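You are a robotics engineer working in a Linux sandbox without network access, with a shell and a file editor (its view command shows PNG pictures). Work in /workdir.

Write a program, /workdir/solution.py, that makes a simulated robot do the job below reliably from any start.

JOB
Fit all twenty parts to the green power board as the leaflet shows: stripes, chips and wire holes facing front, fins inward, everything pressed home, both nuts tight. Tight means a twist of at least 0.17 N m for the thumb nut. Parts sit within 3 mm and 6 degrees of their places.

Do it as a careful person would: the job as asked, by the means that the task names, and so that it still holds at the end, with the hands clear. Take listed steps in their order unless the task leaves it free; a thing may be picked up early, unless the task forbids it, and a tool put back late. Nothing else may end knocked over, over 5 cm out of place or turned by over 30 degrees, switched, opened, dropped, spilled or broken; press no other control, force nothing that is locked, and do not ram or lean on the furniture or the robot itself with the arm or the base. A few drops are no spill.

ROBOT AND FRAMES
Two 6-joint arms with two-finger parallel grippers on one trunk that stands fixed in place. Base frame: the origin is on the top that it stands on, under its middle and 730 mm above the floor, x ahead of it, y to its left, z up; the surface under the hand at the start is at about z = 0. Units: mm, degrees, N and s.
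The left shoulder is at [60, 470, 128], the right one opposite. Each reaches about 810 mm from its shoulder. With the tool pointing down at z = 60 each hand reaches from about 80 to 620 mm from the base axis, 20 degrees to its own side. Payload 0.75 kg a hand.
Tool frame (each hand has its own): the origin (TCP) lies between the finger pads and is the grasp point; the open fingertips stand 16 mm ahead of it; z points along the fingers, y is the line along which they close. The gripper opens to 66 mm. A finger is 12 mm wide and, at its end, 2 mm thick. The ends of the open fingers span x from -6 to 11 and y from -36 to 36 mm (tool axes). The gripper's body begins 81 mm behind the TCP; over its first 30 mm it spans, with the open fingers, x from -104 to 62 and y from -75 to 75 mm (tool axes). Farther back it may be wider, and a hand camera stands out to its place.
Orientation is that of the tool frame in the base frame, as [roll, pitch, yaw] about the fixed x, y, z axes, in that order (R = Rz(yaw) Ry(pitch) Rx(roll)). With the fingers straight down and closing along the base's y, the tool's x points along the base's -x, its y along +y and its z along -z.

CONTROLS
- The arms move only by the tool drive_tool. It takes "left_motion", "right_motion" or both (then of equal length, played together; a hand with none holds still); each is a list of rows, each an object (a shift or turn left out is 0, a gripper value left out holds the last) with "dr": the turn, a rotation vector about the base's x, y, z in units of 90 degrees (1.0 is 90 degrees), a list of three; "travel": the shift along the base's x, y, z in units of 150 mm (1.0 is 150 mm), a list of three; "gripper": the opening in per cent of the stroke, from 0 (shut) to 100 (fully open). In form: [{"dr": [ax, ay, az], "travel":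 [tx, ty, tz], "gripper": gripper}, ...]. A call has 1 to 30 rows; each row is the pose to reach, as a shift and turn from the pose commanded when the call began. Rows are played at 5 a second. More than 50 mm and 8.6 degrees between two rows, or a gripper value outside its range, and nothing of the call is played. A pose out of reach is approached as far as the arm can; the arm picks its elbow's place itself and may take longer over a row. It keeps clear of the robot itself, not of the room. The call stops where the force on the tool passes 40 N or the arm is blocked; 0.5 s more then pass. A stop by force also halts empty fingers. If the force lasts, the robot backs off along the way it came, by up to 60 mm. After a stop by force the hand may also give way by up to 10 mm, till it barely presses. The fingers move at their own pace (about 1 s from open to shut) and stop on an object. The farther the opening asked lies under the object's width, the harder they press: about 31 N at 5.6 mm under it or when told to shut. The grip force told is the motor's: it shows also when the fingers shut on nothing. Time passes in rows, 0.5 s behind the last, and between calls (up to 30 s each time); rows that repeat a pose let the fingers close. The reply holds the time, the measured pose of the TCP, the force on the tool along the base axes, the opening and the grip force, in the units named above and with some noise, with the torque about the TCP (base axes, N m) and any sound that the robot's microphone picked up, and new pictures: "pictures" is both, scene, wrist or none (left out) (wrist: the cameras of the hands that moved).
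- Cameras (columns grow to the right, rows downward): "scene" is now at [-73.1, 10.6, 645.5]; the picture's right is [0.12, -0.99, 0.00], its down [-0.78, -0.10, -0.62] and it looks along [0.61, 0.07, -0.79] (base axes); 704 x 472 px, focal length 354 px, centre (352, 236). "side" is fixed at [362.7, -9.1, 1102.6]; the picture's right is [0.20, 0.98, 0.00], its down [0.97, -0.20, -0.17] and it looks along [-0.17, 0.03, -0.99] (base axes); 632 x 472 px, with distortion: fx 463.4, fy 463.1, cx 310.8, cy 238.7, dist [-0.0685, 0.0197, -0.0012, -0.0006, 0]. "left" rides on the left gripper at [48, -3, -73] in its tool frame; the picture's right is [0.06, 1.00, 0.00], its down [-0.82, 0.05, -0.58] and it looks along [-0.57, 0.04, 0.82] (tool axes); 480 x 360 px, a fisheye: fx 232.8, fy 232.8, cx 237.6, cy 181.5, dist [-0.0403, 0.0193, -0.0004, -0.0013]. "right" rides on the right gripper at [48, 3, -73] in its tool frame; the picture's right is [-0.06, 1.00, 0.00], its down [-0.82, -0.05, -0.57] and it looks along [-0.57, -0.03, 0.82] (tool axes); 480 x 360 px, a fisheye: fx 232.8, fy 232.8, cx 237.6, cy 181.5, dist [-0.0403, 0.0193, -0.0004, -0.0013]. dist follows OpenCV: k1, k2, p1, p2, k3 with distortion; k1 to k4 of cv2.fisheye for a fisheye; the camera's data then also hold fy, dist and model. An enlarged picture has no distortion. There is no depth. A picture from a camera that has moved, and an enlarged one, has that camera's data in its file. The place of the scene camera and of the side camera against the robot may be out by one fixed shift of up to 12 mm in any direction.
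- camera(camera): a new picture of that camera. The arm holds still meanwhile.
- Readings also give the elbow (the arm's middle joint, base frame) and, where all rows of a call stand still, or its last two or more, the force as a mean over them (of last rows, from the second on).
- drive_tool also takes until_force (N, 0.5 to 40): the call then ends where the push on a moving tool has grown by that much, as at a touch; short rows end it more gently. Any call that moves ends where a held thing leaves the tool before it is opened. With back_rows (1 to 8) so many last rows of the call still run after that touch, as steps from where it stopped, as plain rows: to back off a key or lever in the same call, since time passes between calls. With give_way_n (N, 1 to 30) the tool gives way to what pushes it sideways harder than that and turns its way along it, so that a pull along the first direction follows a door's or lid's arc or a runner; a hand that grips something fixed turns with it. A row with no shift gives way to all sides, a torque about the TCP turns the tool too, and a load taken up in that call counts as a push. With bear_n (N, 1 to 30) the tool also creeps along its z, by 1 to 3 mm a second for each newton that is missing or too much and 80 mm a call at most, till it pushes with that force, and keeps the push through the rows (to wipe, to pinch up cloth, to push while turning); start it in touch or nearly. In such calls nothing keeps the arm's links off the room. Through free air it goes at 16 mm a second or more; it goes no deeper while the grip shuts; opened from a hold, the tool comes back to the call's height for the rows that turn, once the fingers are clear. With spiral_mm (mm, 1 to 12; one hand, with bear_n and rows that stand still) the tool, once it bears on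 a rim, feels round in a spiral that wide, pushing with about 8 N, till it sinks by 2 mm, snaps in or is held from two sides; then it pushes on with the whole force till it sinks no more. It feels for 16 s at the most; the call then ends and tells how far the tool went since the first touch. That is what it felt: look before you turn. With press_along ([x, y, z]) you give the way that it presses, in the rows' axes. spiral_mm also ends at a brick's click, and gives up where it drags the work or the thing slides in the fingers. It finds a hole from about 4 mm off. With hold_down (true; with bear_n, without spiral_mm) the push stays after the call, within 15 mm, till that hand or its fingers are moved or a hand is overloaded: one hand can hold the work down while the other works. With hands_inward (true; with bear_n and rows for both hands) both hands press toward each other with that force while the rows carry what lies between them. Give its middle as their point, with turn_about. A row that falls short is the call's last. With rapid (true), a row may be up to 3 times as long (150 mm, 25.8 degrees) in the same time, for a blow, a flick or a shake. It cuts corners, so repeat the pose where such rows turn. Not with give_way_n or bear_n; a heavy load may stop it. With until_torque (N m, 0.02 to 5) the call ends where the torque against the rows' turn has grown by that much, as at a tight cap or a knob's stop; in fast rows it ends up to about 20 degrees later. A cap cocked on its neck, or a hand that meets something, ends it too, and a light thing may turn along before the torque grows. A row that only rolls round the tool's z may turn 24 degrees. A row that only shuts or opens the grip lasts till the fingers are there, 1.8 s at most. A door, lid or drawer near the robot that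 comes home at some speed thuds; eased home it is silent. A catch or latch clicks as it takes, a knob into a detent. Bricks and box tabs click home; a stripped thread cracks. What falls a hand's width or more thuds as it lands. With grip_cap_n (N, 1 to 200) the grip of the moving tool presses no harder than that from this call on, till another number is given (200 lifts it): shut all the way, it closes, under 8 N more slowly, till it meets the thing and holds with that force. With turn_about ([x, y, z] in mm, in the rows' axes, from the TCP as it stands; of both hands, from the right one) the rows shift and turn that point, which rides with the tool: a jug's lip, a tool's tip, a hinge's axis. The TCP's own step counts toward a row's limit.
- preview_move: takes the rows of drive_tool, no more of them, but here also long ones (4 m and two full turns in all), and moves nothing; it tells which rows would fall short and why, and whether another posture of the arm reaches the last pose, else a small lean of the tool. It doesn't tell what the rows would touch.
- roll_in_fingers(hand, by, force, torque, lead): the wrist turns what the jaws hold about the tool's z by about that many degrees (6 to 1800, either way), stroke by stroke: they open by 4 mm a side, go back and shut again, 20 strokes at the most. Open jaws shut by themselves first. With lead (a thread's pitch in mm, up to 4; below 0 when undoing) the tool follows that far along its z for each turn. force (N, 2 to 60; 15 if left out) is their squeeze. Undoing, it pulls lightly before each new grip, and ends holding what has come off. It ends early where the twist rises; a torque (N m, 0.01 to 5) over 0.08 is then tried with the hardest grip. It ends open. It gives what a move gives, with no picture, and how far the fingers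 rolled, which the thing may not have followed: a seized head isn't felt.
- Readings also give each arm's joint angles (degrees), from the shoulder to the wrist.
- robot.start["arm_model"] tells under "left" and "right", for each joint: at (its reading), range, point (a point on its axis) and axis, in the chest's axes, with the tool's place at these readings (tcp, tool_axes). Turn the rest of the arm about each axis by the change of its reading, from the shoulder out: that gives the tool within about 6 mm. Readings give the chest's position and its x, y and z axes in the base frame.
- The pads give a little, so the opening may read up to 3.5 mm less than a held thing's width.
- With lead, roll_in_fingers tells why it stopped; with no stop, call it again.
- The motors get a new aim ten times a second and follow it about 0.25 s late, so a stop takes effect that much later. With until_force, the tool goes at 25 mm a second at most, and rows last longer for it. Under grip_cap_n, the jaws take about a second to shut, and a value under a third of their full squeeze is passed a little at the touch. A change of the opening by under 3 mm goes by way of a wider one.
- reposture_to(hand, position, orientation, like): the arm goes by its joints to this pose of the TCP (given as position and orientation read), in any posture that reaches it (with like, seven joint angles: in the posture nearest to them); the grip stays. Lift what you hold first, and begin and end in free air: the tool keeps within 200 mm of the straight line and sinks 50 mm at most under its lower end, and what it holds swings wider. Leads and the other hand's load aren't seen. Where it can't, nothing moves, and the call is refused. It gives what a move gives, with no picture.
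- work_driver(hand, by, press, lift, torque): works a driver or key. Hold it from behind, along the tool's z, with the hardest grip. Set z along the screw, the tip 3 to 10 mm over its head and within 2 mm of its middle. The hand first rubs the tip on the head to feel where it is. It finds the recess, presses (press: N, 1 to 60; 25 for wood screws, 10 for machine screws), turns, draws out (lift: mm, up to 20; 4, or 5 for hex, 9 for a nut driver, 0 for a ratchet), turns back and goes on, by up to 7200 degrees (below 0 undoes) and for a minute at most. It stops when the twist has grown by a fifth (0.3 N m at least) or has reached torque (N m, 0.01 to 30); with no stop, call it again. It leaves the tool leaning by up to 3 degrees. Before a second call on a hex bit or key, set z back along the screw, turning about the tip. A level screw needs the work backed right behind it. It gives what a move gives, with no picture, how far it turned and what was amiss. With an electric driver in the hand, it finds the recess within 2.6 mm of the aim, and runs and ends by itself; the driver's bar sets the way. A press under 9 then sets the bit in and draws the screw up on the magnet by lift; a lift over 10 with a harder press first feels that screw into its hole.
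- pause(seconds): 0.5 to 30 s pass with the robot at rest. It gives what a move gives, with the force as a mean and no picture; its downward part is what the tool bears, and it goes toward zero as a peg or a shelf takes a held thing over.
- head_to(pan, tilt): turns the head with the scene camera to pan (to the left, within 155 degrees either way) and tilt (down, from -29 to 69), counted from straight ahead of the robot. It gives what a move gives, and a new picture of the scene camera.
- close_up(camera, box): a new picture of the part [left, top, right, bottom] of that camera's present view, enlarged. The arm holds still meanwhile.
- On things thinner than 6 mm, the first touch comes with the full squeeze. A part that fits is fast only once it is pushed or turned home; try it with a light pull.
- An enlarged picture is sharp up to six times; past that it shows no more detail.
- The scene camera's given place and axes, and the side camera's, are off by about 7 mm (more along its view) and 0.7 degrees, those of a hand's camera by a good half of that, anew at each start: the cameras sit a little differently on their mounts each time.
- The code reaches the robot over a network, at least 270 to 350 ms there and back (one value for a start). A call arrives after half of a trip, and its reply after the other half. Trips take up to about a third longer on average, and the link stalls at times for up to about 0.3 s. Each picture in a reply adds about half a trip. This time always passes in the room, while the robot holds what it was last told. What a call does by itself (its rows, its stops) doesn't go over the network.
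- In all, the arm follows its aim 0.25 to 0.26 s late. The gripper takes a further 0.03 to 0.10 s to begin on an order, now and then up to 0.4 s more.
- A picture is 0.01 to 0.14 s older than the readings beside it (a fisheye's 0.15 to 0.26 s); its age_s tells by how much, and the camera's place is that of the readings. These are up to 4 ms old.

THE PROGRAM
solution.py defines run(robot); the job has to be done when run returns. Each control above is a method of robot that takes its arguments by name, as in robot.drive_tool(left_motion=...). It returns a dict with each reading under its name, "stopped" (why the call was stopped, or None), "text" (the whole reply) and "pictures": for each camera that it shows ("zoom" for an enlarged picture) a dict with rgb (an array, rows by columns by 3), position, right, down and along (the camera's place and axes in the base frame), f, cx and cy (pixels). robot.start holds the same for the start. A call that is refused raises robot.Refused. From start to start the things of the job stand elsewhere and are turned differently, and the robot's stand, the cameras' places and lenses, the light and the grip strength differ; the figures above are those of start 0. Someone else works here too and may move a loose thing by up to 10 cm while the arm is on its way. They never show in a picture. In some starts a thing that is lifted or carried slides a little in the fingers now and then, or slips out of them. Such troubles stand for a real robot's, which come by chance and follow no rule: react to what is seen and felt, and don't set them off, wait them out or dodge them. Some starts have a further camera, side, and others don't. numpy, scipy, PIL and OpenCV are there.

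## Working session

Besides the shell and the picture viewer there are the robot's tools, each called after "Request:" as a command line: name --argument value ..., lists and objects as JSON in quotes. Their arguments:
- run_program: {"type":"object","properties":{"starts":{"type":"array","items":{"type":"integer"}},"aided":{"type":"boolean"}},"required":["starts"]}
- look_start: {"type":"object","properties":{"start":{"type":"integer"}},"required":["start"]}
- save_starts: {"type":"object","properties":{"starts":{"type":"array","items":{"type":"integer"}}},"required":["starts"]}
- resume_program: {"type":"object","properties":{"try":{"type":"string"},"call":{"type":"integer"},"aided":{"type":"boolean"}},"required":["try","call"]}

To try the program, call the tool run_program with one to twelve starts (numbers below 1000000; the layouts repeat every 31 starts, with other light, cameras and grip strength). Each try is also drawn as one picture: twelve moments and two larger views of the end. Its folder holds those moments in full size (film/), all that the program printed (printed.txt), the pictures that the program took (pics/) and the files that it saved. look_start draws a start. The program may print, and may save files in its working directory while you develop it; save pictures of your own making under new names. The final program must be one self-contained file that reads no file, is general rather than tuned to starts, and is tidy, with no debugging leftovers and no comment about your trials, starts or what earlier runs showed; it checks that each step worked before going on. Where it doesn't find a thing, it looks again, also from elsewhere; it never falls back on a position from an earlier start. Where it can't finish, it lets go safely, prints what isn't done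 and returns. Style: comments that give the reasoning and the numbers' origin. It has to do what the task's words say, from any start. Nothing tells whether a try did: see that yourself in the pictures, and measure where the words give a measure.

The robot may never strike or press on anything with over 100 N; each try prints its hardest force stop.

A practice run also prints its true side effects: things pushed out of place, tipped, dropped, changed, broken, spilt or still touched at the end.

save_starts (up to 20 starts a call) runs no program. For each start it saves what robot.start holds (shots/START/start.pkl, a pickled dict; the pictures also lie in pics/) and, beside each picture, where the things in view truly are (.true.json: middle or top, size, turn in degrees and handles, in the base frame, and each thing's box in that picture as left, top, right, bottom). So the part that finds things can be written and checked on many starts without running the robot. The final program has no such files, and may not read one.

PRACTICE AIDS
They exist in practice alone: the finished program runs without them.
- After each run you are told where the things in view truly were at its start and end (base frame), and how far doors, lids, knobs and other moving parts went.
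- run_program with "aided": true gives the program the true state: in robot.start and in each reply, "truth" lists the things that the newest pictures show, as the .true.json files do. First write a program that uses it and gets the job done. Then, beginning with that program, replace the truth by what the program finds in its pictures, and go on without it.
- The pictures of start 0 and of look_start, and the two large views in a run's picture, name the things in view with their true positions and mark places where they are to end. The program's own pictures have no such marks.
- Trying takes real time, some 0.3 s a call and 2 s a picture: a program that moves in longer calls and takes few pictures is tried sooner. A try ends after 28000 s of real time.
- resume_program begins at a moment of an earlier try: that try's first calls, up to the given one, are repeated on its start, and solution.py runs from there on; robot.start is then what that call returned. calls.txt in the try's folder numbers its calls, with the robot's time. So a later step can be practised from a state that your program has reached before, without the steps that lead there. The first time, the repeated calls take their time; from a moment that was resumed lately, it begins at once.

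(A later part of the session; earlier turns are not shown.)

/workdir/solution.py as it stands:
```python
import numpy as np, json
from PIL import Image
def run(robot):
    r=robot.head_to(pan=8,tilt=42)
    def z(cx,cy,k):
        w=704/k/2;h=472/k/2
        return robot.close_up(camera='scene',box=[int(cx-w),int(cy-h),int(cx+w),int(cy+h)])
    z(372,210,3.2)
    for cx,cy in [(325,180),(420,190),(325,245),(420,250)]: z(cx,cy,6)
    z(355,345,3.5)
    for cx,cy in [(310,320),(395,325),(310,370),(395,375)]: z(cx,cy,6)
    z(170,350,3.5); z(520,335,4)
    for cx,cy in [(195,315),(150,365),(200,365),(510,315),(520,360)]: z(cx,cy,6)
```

```bash
cd /workdir; cat > mont.py <<'EOF'
import sys
from PIL import Image
def mont(files,out,cols=2,scale=1.0):
    ims=[Image.open(f).convert('RGB') for f in files]
    ims=[i.resize((int(i.width*scale),int(i.height*scale)),Image.LANCZOS) for i in ims]
    w=max(i.width for i in ims);h=max(i.height for i in ims)
    rows=(len(ims)+cols-1)//cols
    W=Image.new('RGB',(w*cols,h*rows))
    for j,i in enumerate(ims): W.paste(i,((j%cols)*w,(j//cols)*h))
    W.save(out)
if __name__=='__main__':
    mont(sys.argv[4:],sys.argv[1],int(sys.argv[2]),float(sys.argv[3]))
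EOF
P=runs/004_start1/pics; python3 mont.py tmp/a.png 2 1.3 $P/00[3-6]_zoom.png; python3 mont.py tmp/b.png 2 1.2 $P/00[89]_zoom.png $P/01[01]_zoom.png;  python3 mont.py tmp/c.png 2 1 $P/007_zoom.png $P/01[2-8]_zoom.png
```

```text
(no output)
```

View /workdir/tmp/a.png

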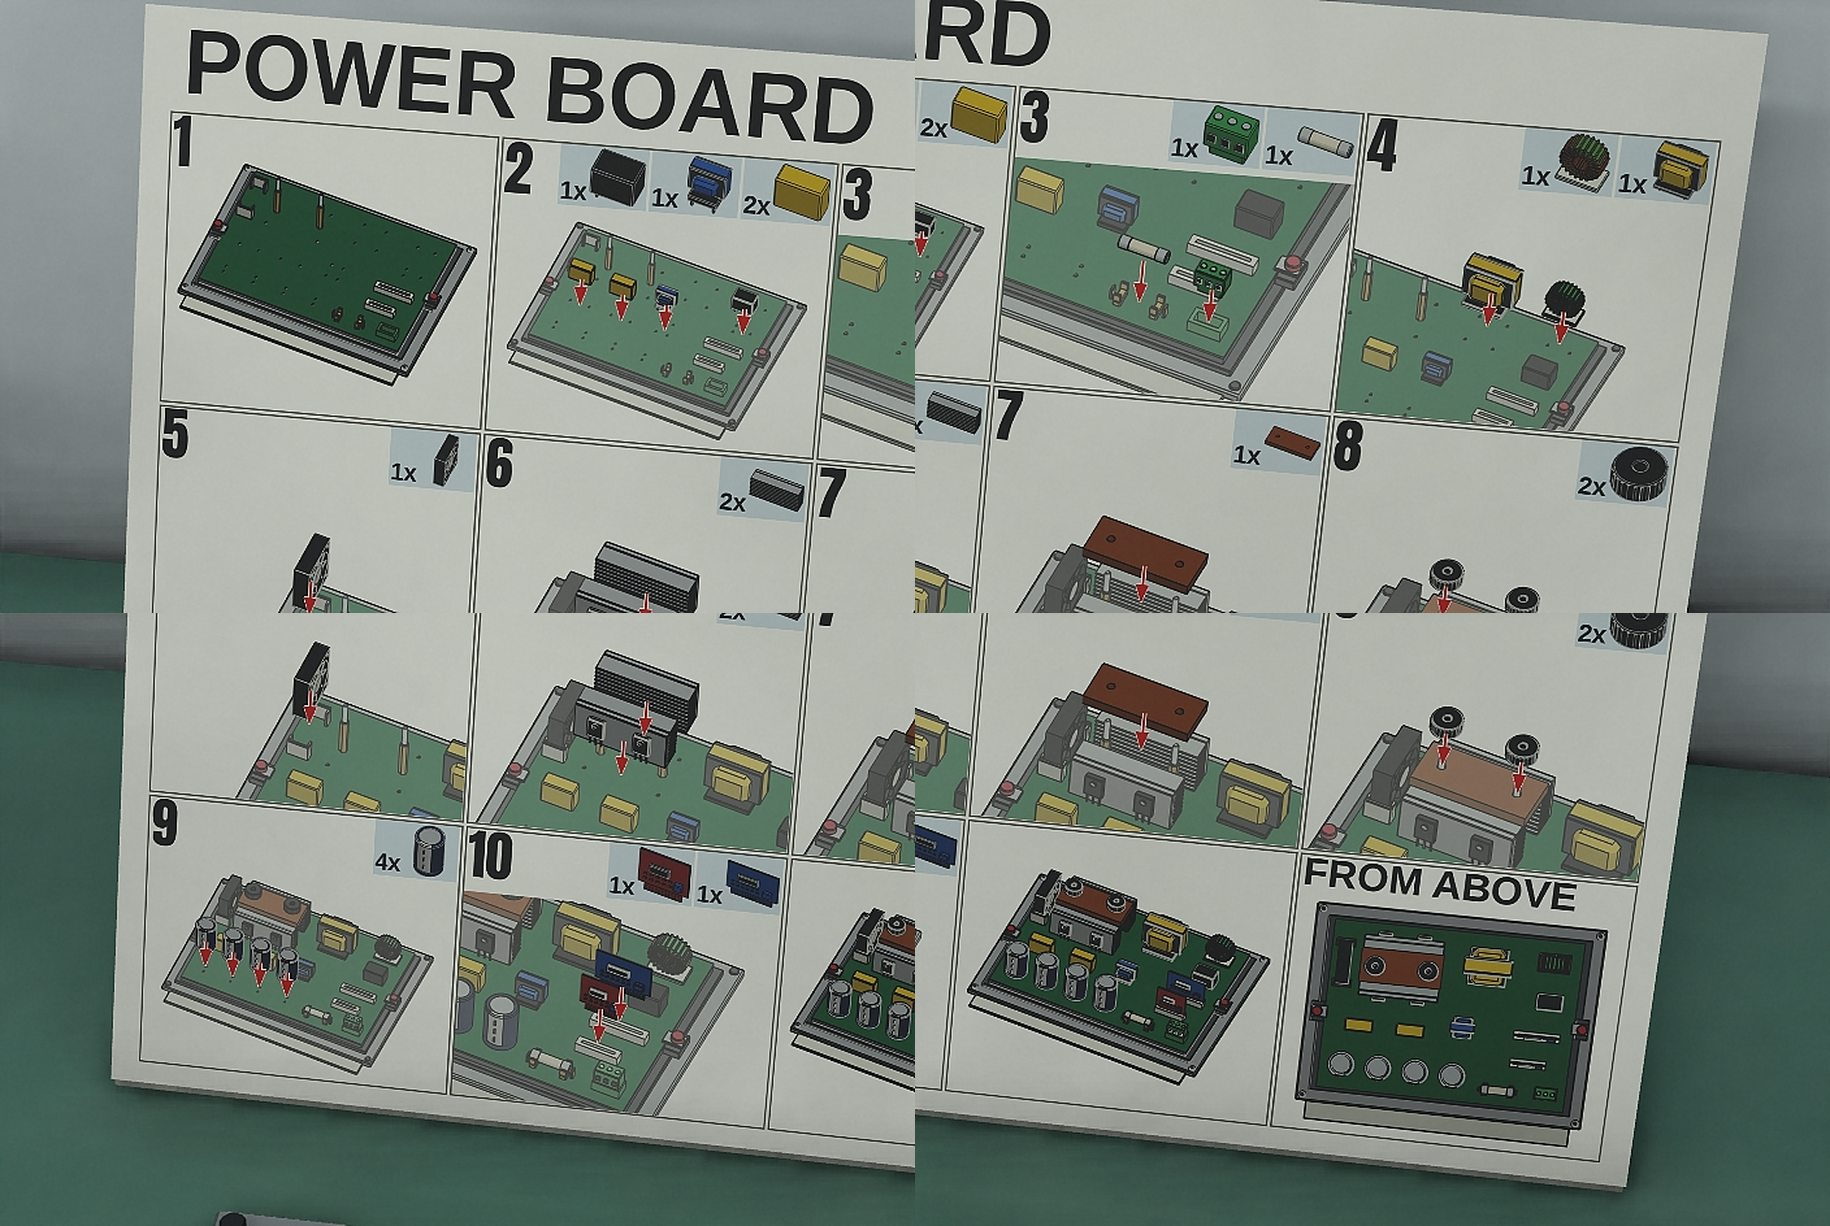

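View /workdir/tmp/b.png

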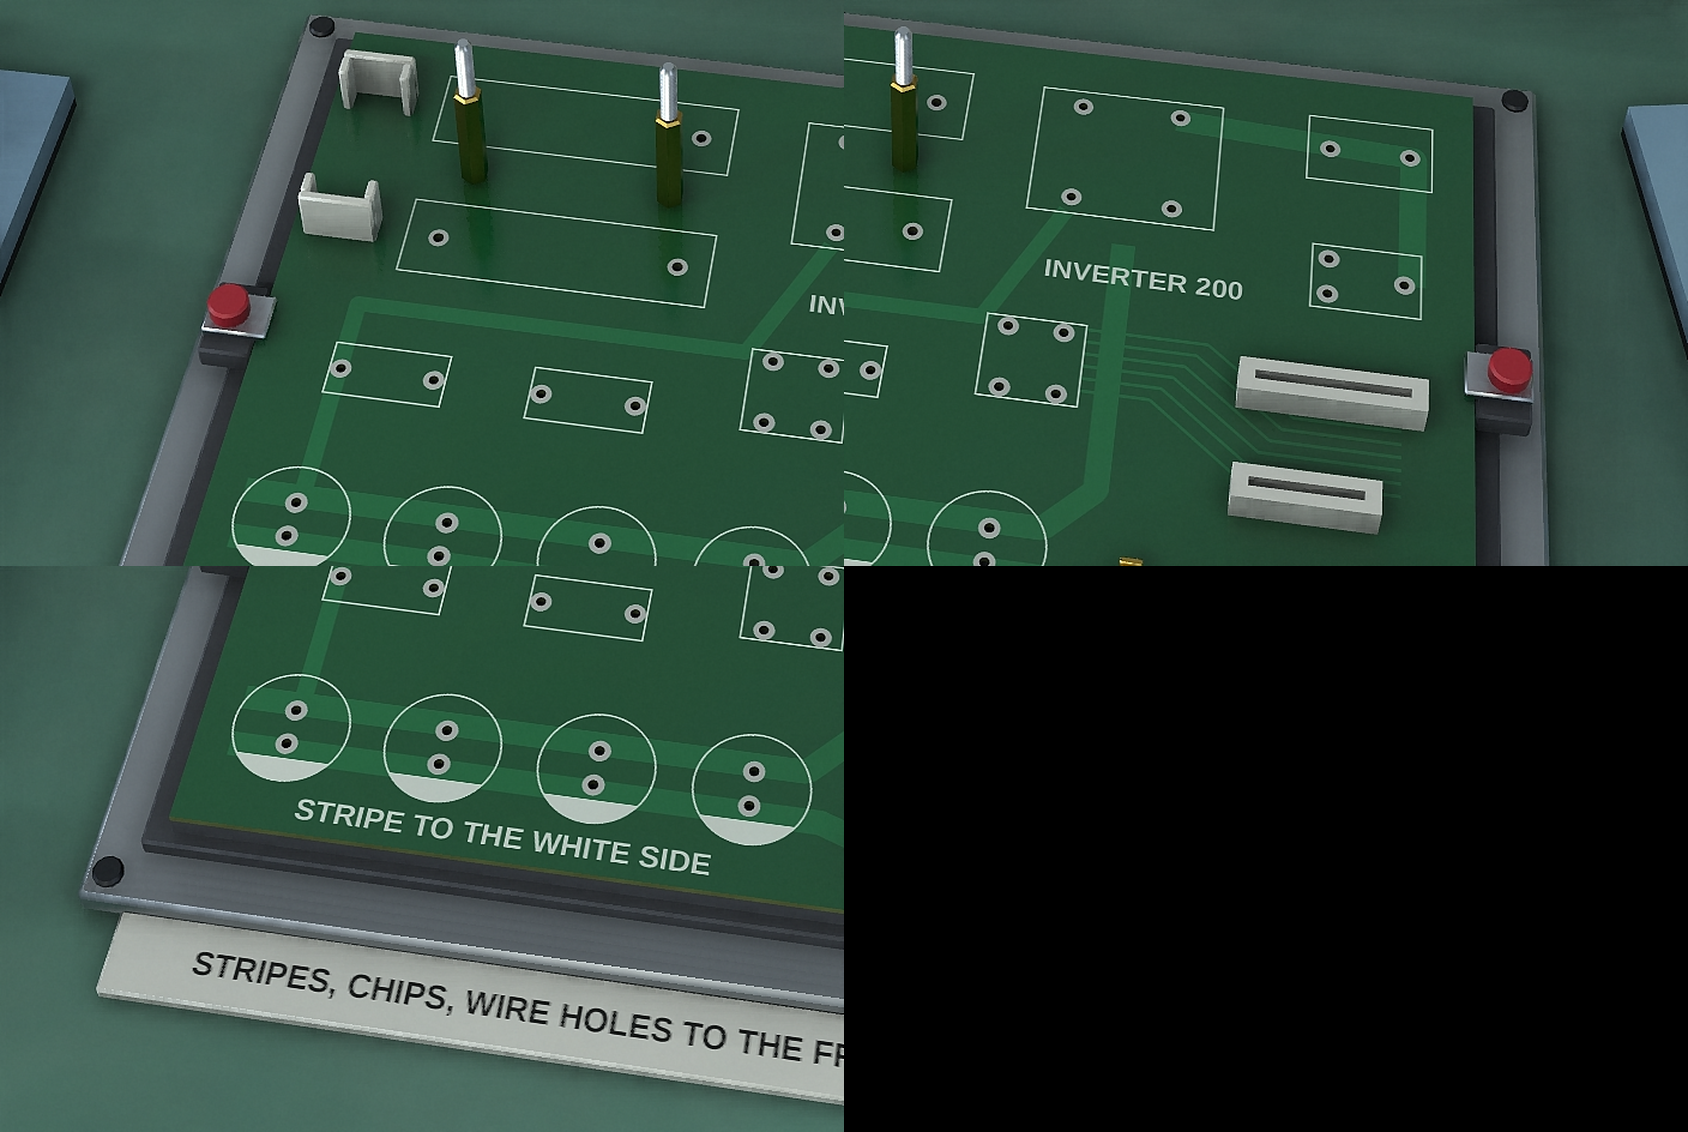

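View /workdir/tmp/c.png

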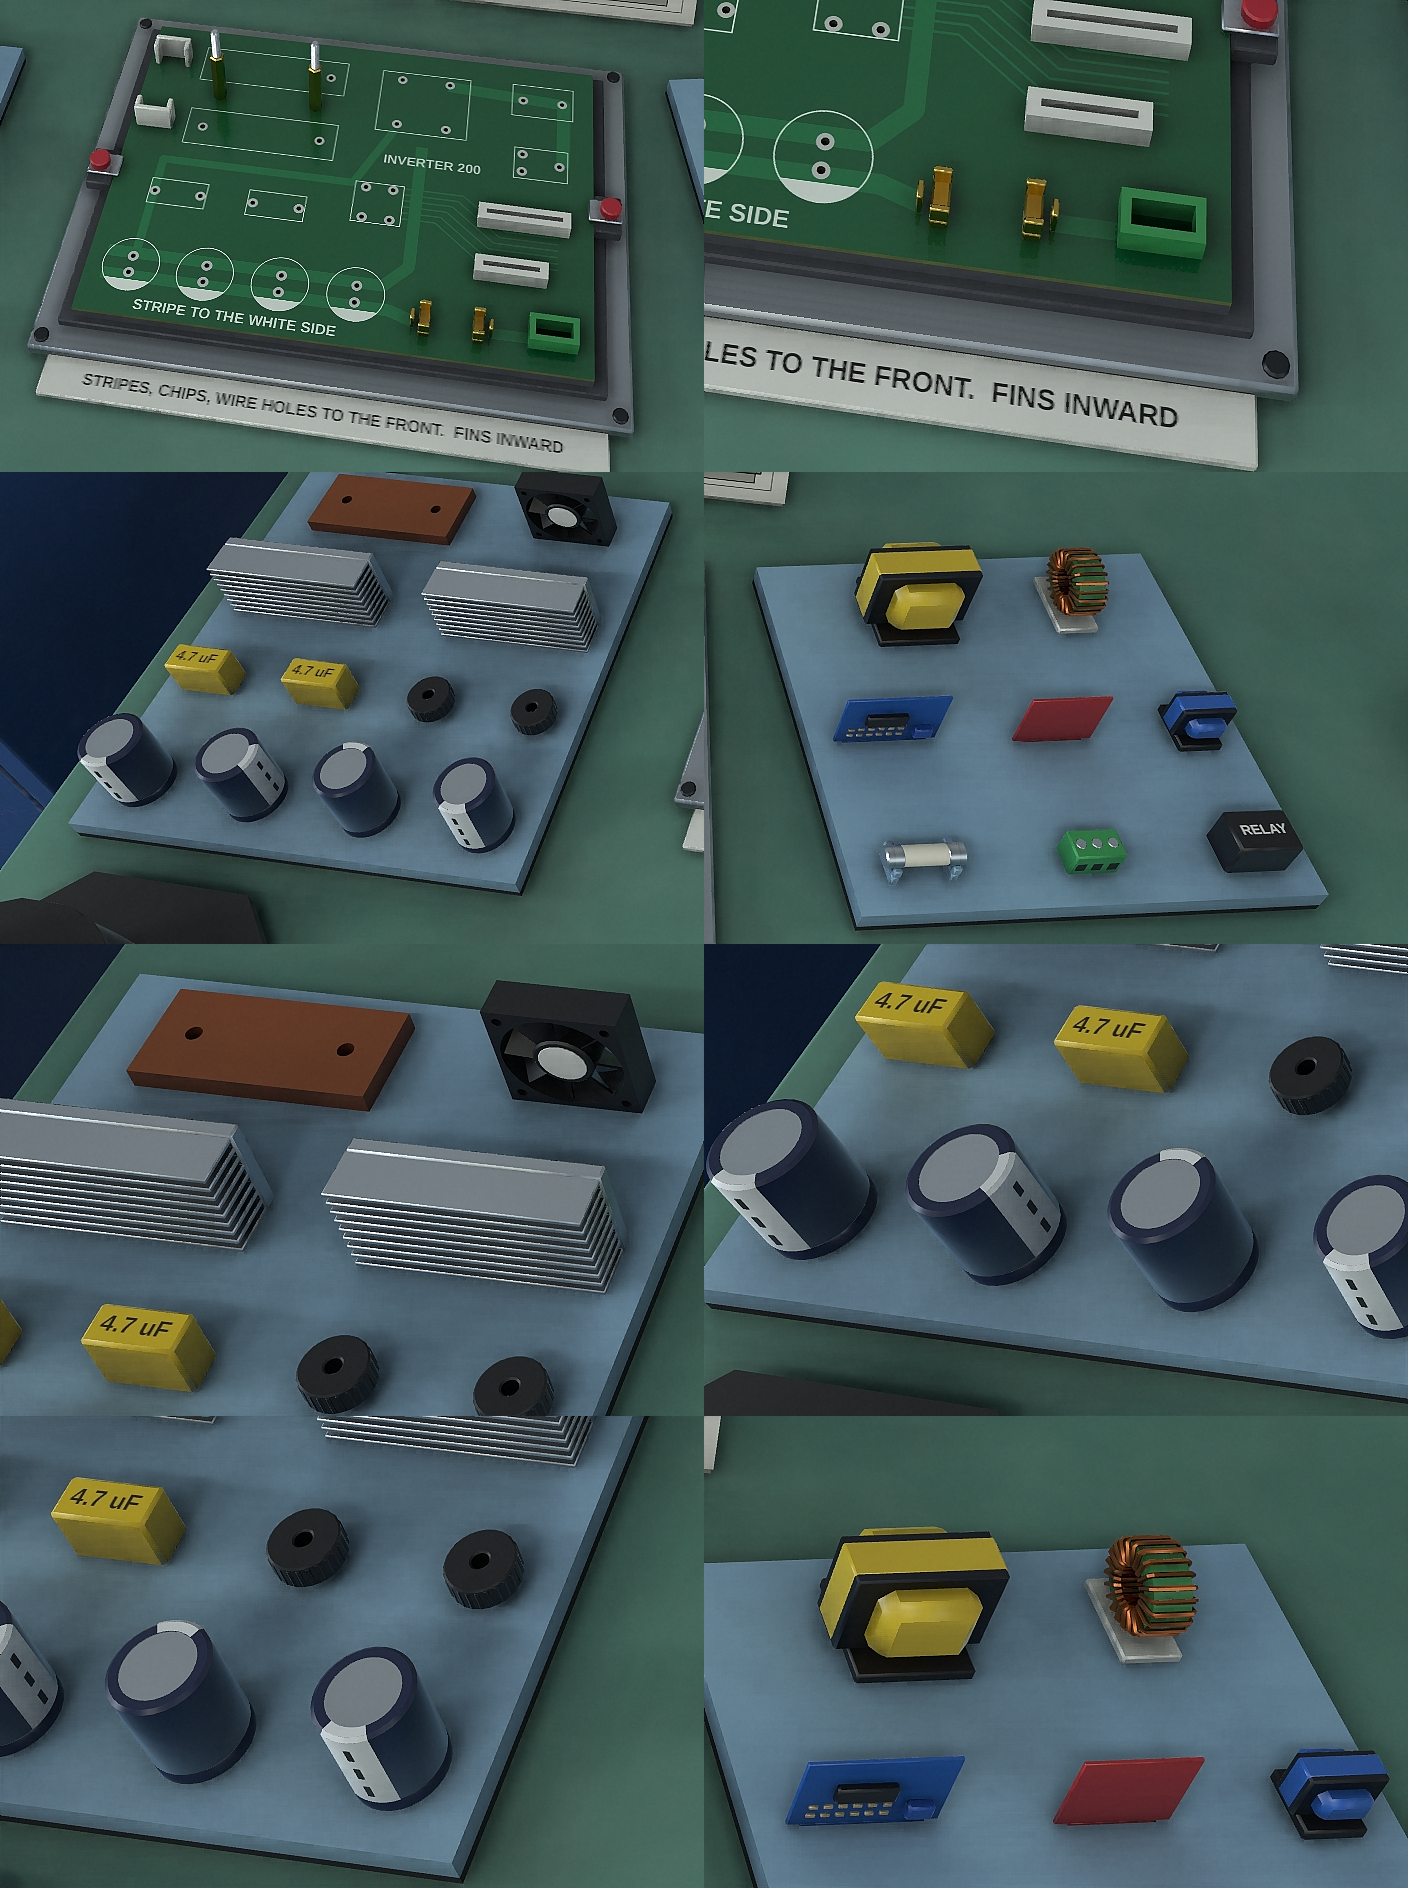

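```bash
cd /workdir; mkdir -p dev; cat > dev/x_base.py <<'EOF'
import numpy as np, pickle, time
from scipy.spatial.transform import Rotation as Rot
LOG=[]
class X:
    def __init__(s,robot):
        s.robot=robot; s.last=robot.start; s.n=0
    def call(s,name,**kw):
        r=getattr(s.robot,name)(**kw); s.n+=1
        if 'left_position' in r: s.last=r
        LOG.append((s.n,name,kw,{k:v for k,v in r.items() if k!='pictures'},{c:{a:b for a,b in p.items() if a!='rgb'} for c,p in (r.get('pictures') or {}).items()}))
        return r
    def pose(s,h):
        return np.array(s.last[h+'_position']),Rot.from_euler('xyz',s.last[h+'_orientation'],degrees=True)
    def rel(s,h,d,rv=(0,0,0),grip=None,step=30,astep=7,hold=1,**kw):
        d=np.array(d,float);rv=np.array(rv,float)
        n=int(max(1,np.ceil(np.linalg.norm(d)/step),np.ceil(np.linalg.norm(rv)/astep)))
        rows=[]
        for i in list(range(1,n+1))+[n]*hold:
            row={'travel':(d*i/n/150).tolist(),'dr':(rv*i/n/90).tolist()}
            if grip is not None: row['gripper']=grip
            rows.append(row)
        return s.call('drive_tool',**{h+'_motion':rows},**kw)
    def go(s,h,p,R,it=1,**kw):
        for _ in range(it):
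            p0,R0=s.pose(h)
            r=s.rel(h,np.array(p)-p0,(R*R0.inv()).as_rotvec(degrees=True),**kw)
        return r
    def show(s,h,tag=''):
        L=s.last
        print(s.n,tag,L['time_s'],L[h+'_position'],L[h+'_orientation'],'F',L[h+'_force'],'T',L[h+'_ft_torque'],'o',L[h+'_opening'],L[h+'_gripper_force'],L['stopped'])
def down(yaw=0):
    return Rot.from_euler('xyz',[180,0,180+yaw],degrees=True)
def save():
    pickle.dump(LOG,open('log.pkl','wb'))
EOF
cat dev/x_base.py > solution.py; cat >> solution.py <<'EOF'
def run(robot):
    x=X(robot); h='right'
    t0=time.time()
    x.call('head_to',pan=8,tilt=52)
    x.go(h,[380,-200,204],down()); x.show(h)
    x.go(h,[380,60,200],down()); x.show(h)
    x.go(h,[380,60,200],down()); x.show(h)
    r=x.call('camera',camera=h)
    r=x.call('close_up',camera=h,box=[120,0,360,180]); print(r['text'],{k:(v if k!='rgb' else v.shape) for k,v in r['pictures']['zoom'].items()})
    r=x.call('close_up',camera=h,box=[0,0,480,360]); print(r['text'],{k:(v if k!='rgb' else v.shape) for k,v in r['pictures']['zoom'].items()})
    x.go(h,[350,60,100],down()); x.show(h)
    x.go(h,[350,60,100],down()); x.show(h)
    r=x.call('camera',camera=h)
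    r=x.call('close_up',camera=h,box=[120,0,360,180]); print(r['text'],{k:(v if k!='rgb' else v.shape) for k,v in r['pictures']['zoom'].items()})
    r=x.call('close_up',camera=h,box=[300,120,380,180]); print(r['text'],{k:(v if k!='rgb' else v.shape) for k,v in r['pictures']['zoom'].items()})
    r=x.call('close_up',camera='scene',box=[270,180,446,298])
    print('real',time.time()-t0)
    for ax in range(3):
        for sg,n in ((1,8),(-1,16),(1,8)):
            for i in range(n):
                d=np.zeros(3);d[ax]=sg
                x.rel(h,d); x.show(h,f'{ax} {sg}')
    print('real',time.time()-t0)
    x.rel(h,[0,0,0],grip=30,hold=5,pictures='wrist'); x.show(h)
    x.rel(h,[0,0,0],grip=0,hold=5,pictures='wrist'); x.show(h)
    print(x.last['text'])
    save()
EOF
```

```text
(no output)
```

Request:
run_program --starts '[1]'

```text
start 1: the program ran to its end; ended at 147 s after 111 calls; force stops 0; side effects: none; picture: runs/005_start1/film.png
truly, at the start (base frame, mm): transistor heat sink middle [331.0, 484.0, 32.0], turned -89.0 degrees; transistor heat sink middle [333.0, 353.0, 32.0], turned -89.0 degrees; cooling fan middle [402.0, 349.0, 39.0], turned 1.0 degrees; clamp bar middle [401.0, 470.0, 19.0], turned -89.0 degrees; film capacitor middle [270.0, 513.0, 24.0], turned -89.0 degrees; film capacitor middle [271.0, 444.0, 24.0], turned -89.0 degrees; large transformer middle [451.0, -199.0, 33.0], turned -79.0 degrees; small transformer middle [397.0, -332.0, 24.0], turned -79.0 degrees; ring choke middle [467.0, -285.0, 31.0], turned 11.0 degrees; relay middle [332.0, -341.0, 22.0], turned -79.0 degrees; thumb nut middle [272.0, 379.0, 22.0], turned -89.0 degrees; thumb nut middle [273.0, 319.0, 22.0], turned -89.0 degrees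; striped capacitor middle [209.0, 513.0, 34.0], turned -89.0 degrees; striped capacitor middle [210.0, 449.0, 34.0], turned 1.0 degrees; striped capacitor middle [211.0, 385.0, 34.0], turned 91.0 degrees; striped capacitor middle [212.0, 322.0, 34.0], turned -89.0 degrees
truly, at the end (base frame, mm): transistor heat sink middle [331.0, 484.0, 32.0], turned -89.0 degrees; transistor heat sink middle [333.0, 353.0, 32.0], turned -89.0 degrees; cooling fan middle [402.0, 349.0, 39.0], turned 1.0 degrees; clamp bar middle [401.0, 470.0, 19.0], turned -89.0 degrees; film capacitor middle [270.0, 513.0, 24.0], turned -89.0 degrees; film capacitor middle [271.0, 444.0, 24.0], turned -89.0 degrees; large transformer middle [451.0, -199.0, 33.0], turned -79.0 degrees; small transformer middle [397.0, -332.0, 24.0], turned -79.0 degrees; ring choke middle [467.0, -285.0, 31.0], turned 11.0 degrees; relay middle [332.0, -341.0, 22.0], turned -79.0 degrees; thumb nut middle [272.0, 379.0, 22.0], turned -89.0 degrees; thumb nut middle [273.0, 319.0, 22.0], turned -89.0 degrees; striped capacitor middle [209.0, 513.0, 34.0], turned -89.0 degrees; striped capacitor middle [210.0, 449.0, 34.0], turned 1.0 degrees; striped capacitor middle [211.0, 385.0, 34.0], turned 91.0 degrees; striped capacitor middle [212.0, 322.0, 34.0], turned -89.0 degrees
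ne
98 2 -1 126.6 [364.8, -6.5, 139.0] [-177.8, -0.8, -179.9] F [3.5, 6.4, 0.0] T [-0.05, 0.01, -0.03] o 66.0 0.0 None
99 2 -1 127.9 [364.3, -6.9, 135.9] [-177.7, -0.8, -179.9] F [10.8, 15.5, 2.4] T [-0.17, 0.08, 0.03] o 66.0 0.0 None
100 2 -1 129.2 [364.2, -7.0, 136.1] [-177.7, -0.8, -179.9] F [4.9, 7.1, -0.5] T [-0.04, 0.05, 0.01] o 66.0 0.0 None
101 2 -1 130.5 [364.3, -6.9, 134.0] [-177.7, -0.8, -179.9] F [10.8, 14.6, 2.9] T [-0.17, 0.1, 0.02] o 66.0 0.1 None
102 2 1 131.9 [364.2, -6.9, 134.4] [-177.7, -0.8, -179.9] F [-0.9, 0.8, -3.3] T [0.12, -0.11, 0.02] o 66.0 0.0 None
103 2 1 133.2 [364.2, -6.9, 135.2] [-177.7, -0.8, -179.9] F [-2.3, -2.1, -4.4] T [0.16, -0.12, 0.01] o 66.0 0.0 None
104 2 1 134.6 [364.3, -7.1, 137.6] [-177.8, -0.7, -179.9] F [-1.9, -3.2, -4.6] T [0.2, -0.09, 0.0] o 66.0 0.1 None
105 2 1 135.9 [364.4, -7.1, 141.8] [-178.1, -0.5, -179.9] F [-3.6, -4.0, -3.7] T [0.19, -0.13, 0.03] o 66.0 0.1 None
106 2 1 137.3 [364.2, -7.0, 142.4] [-178.1, -0.5, -179.9] F [-0.3, -0.4, -2.8] T [0.18, -0.12, 0.02] o 66.0 0.1 None
107 2 1 138.6 [364.3, -7.3, 146.9] [-178.3, -0.4, -179.9] F [-3.9, -5.4, -5.3] T [0.19, -0.11, 0.01] o 66.0 0.0 None
108 2 1 139.9 [364.1, -7.5, 151.0] [-178.6, -0.2, -179.9] F [-5.0, -7.9, -4.6] T [0.16, -0.1, 0.0] o 66.0 0.1 None
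109 2 1 141.4 [364.3, -7.1, 160.8] [-179.3, 0.3, -180.0] F [1.6, 2.9, 3.3] T [-0.13, 0.06, 0.03] o 66.0 0.1 None
real 135.60833144187927
110  144.2 [364.5, -7.1, 158.9] [-179.2, 0.2, -180.0] F [-4.1, -7.5, -3.2] T [0.11, -0.04, 0.0] o 19.4 0.0 None
111  146.7 [364.0, -7.1, 158.1] [-179.2, 0.0, -179.9] F [-6.1, -9.0, -3.7] T [0.12, -0.14, -0.02] o 0.0 23.7 None
time_s: 146.7
left_position: [288.1, 387.3, 273.3]
left_orientation: [180.0, -0.5, -180.0]
left_force: [0.5, -0.3, 0.7]
left_mean force: [-0.08, -0.08, 0.06]
left_ft_torque: [-0.07, 0.03, 0.02]
left_opening: 66.0
left_gripper_force: 0.0
left_joint angles: [19.8, -21.1, 0.0, 102.7, 0.2, 98.9, 19.8]
left_elbow: [11.1, 488.2, 429.0]
right_position: [364.0, -7.1, 158.1]
right_orientation: [-179.2, 0.0, -179.9]
right_force: [-6.1, -9.0, -3.7]
right_mean force: [-2.27, -3.22, -1.41]
right_ft_torque: [0.12, -0.14, -0.02]
right_opening: 0.0
right_gripper_force: 23.7
right_joint angles: [56.9, 49.9, 0.0, 24.3, -0.4, 106.6, 56.6]
right_elbow: [206.1, -246.0, 276.1]
right joints allow a turn about the tool's z of: [110.0, -230.0]
chest position: [-0.1, -0.0, 127.9]
chest axes: [[1.0, 0.0, 0.0], [0.0, 1.0, 0.0], [0.0, 0.0, 1.0]]
head pan, tilt: [8.0, 52.0]
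```

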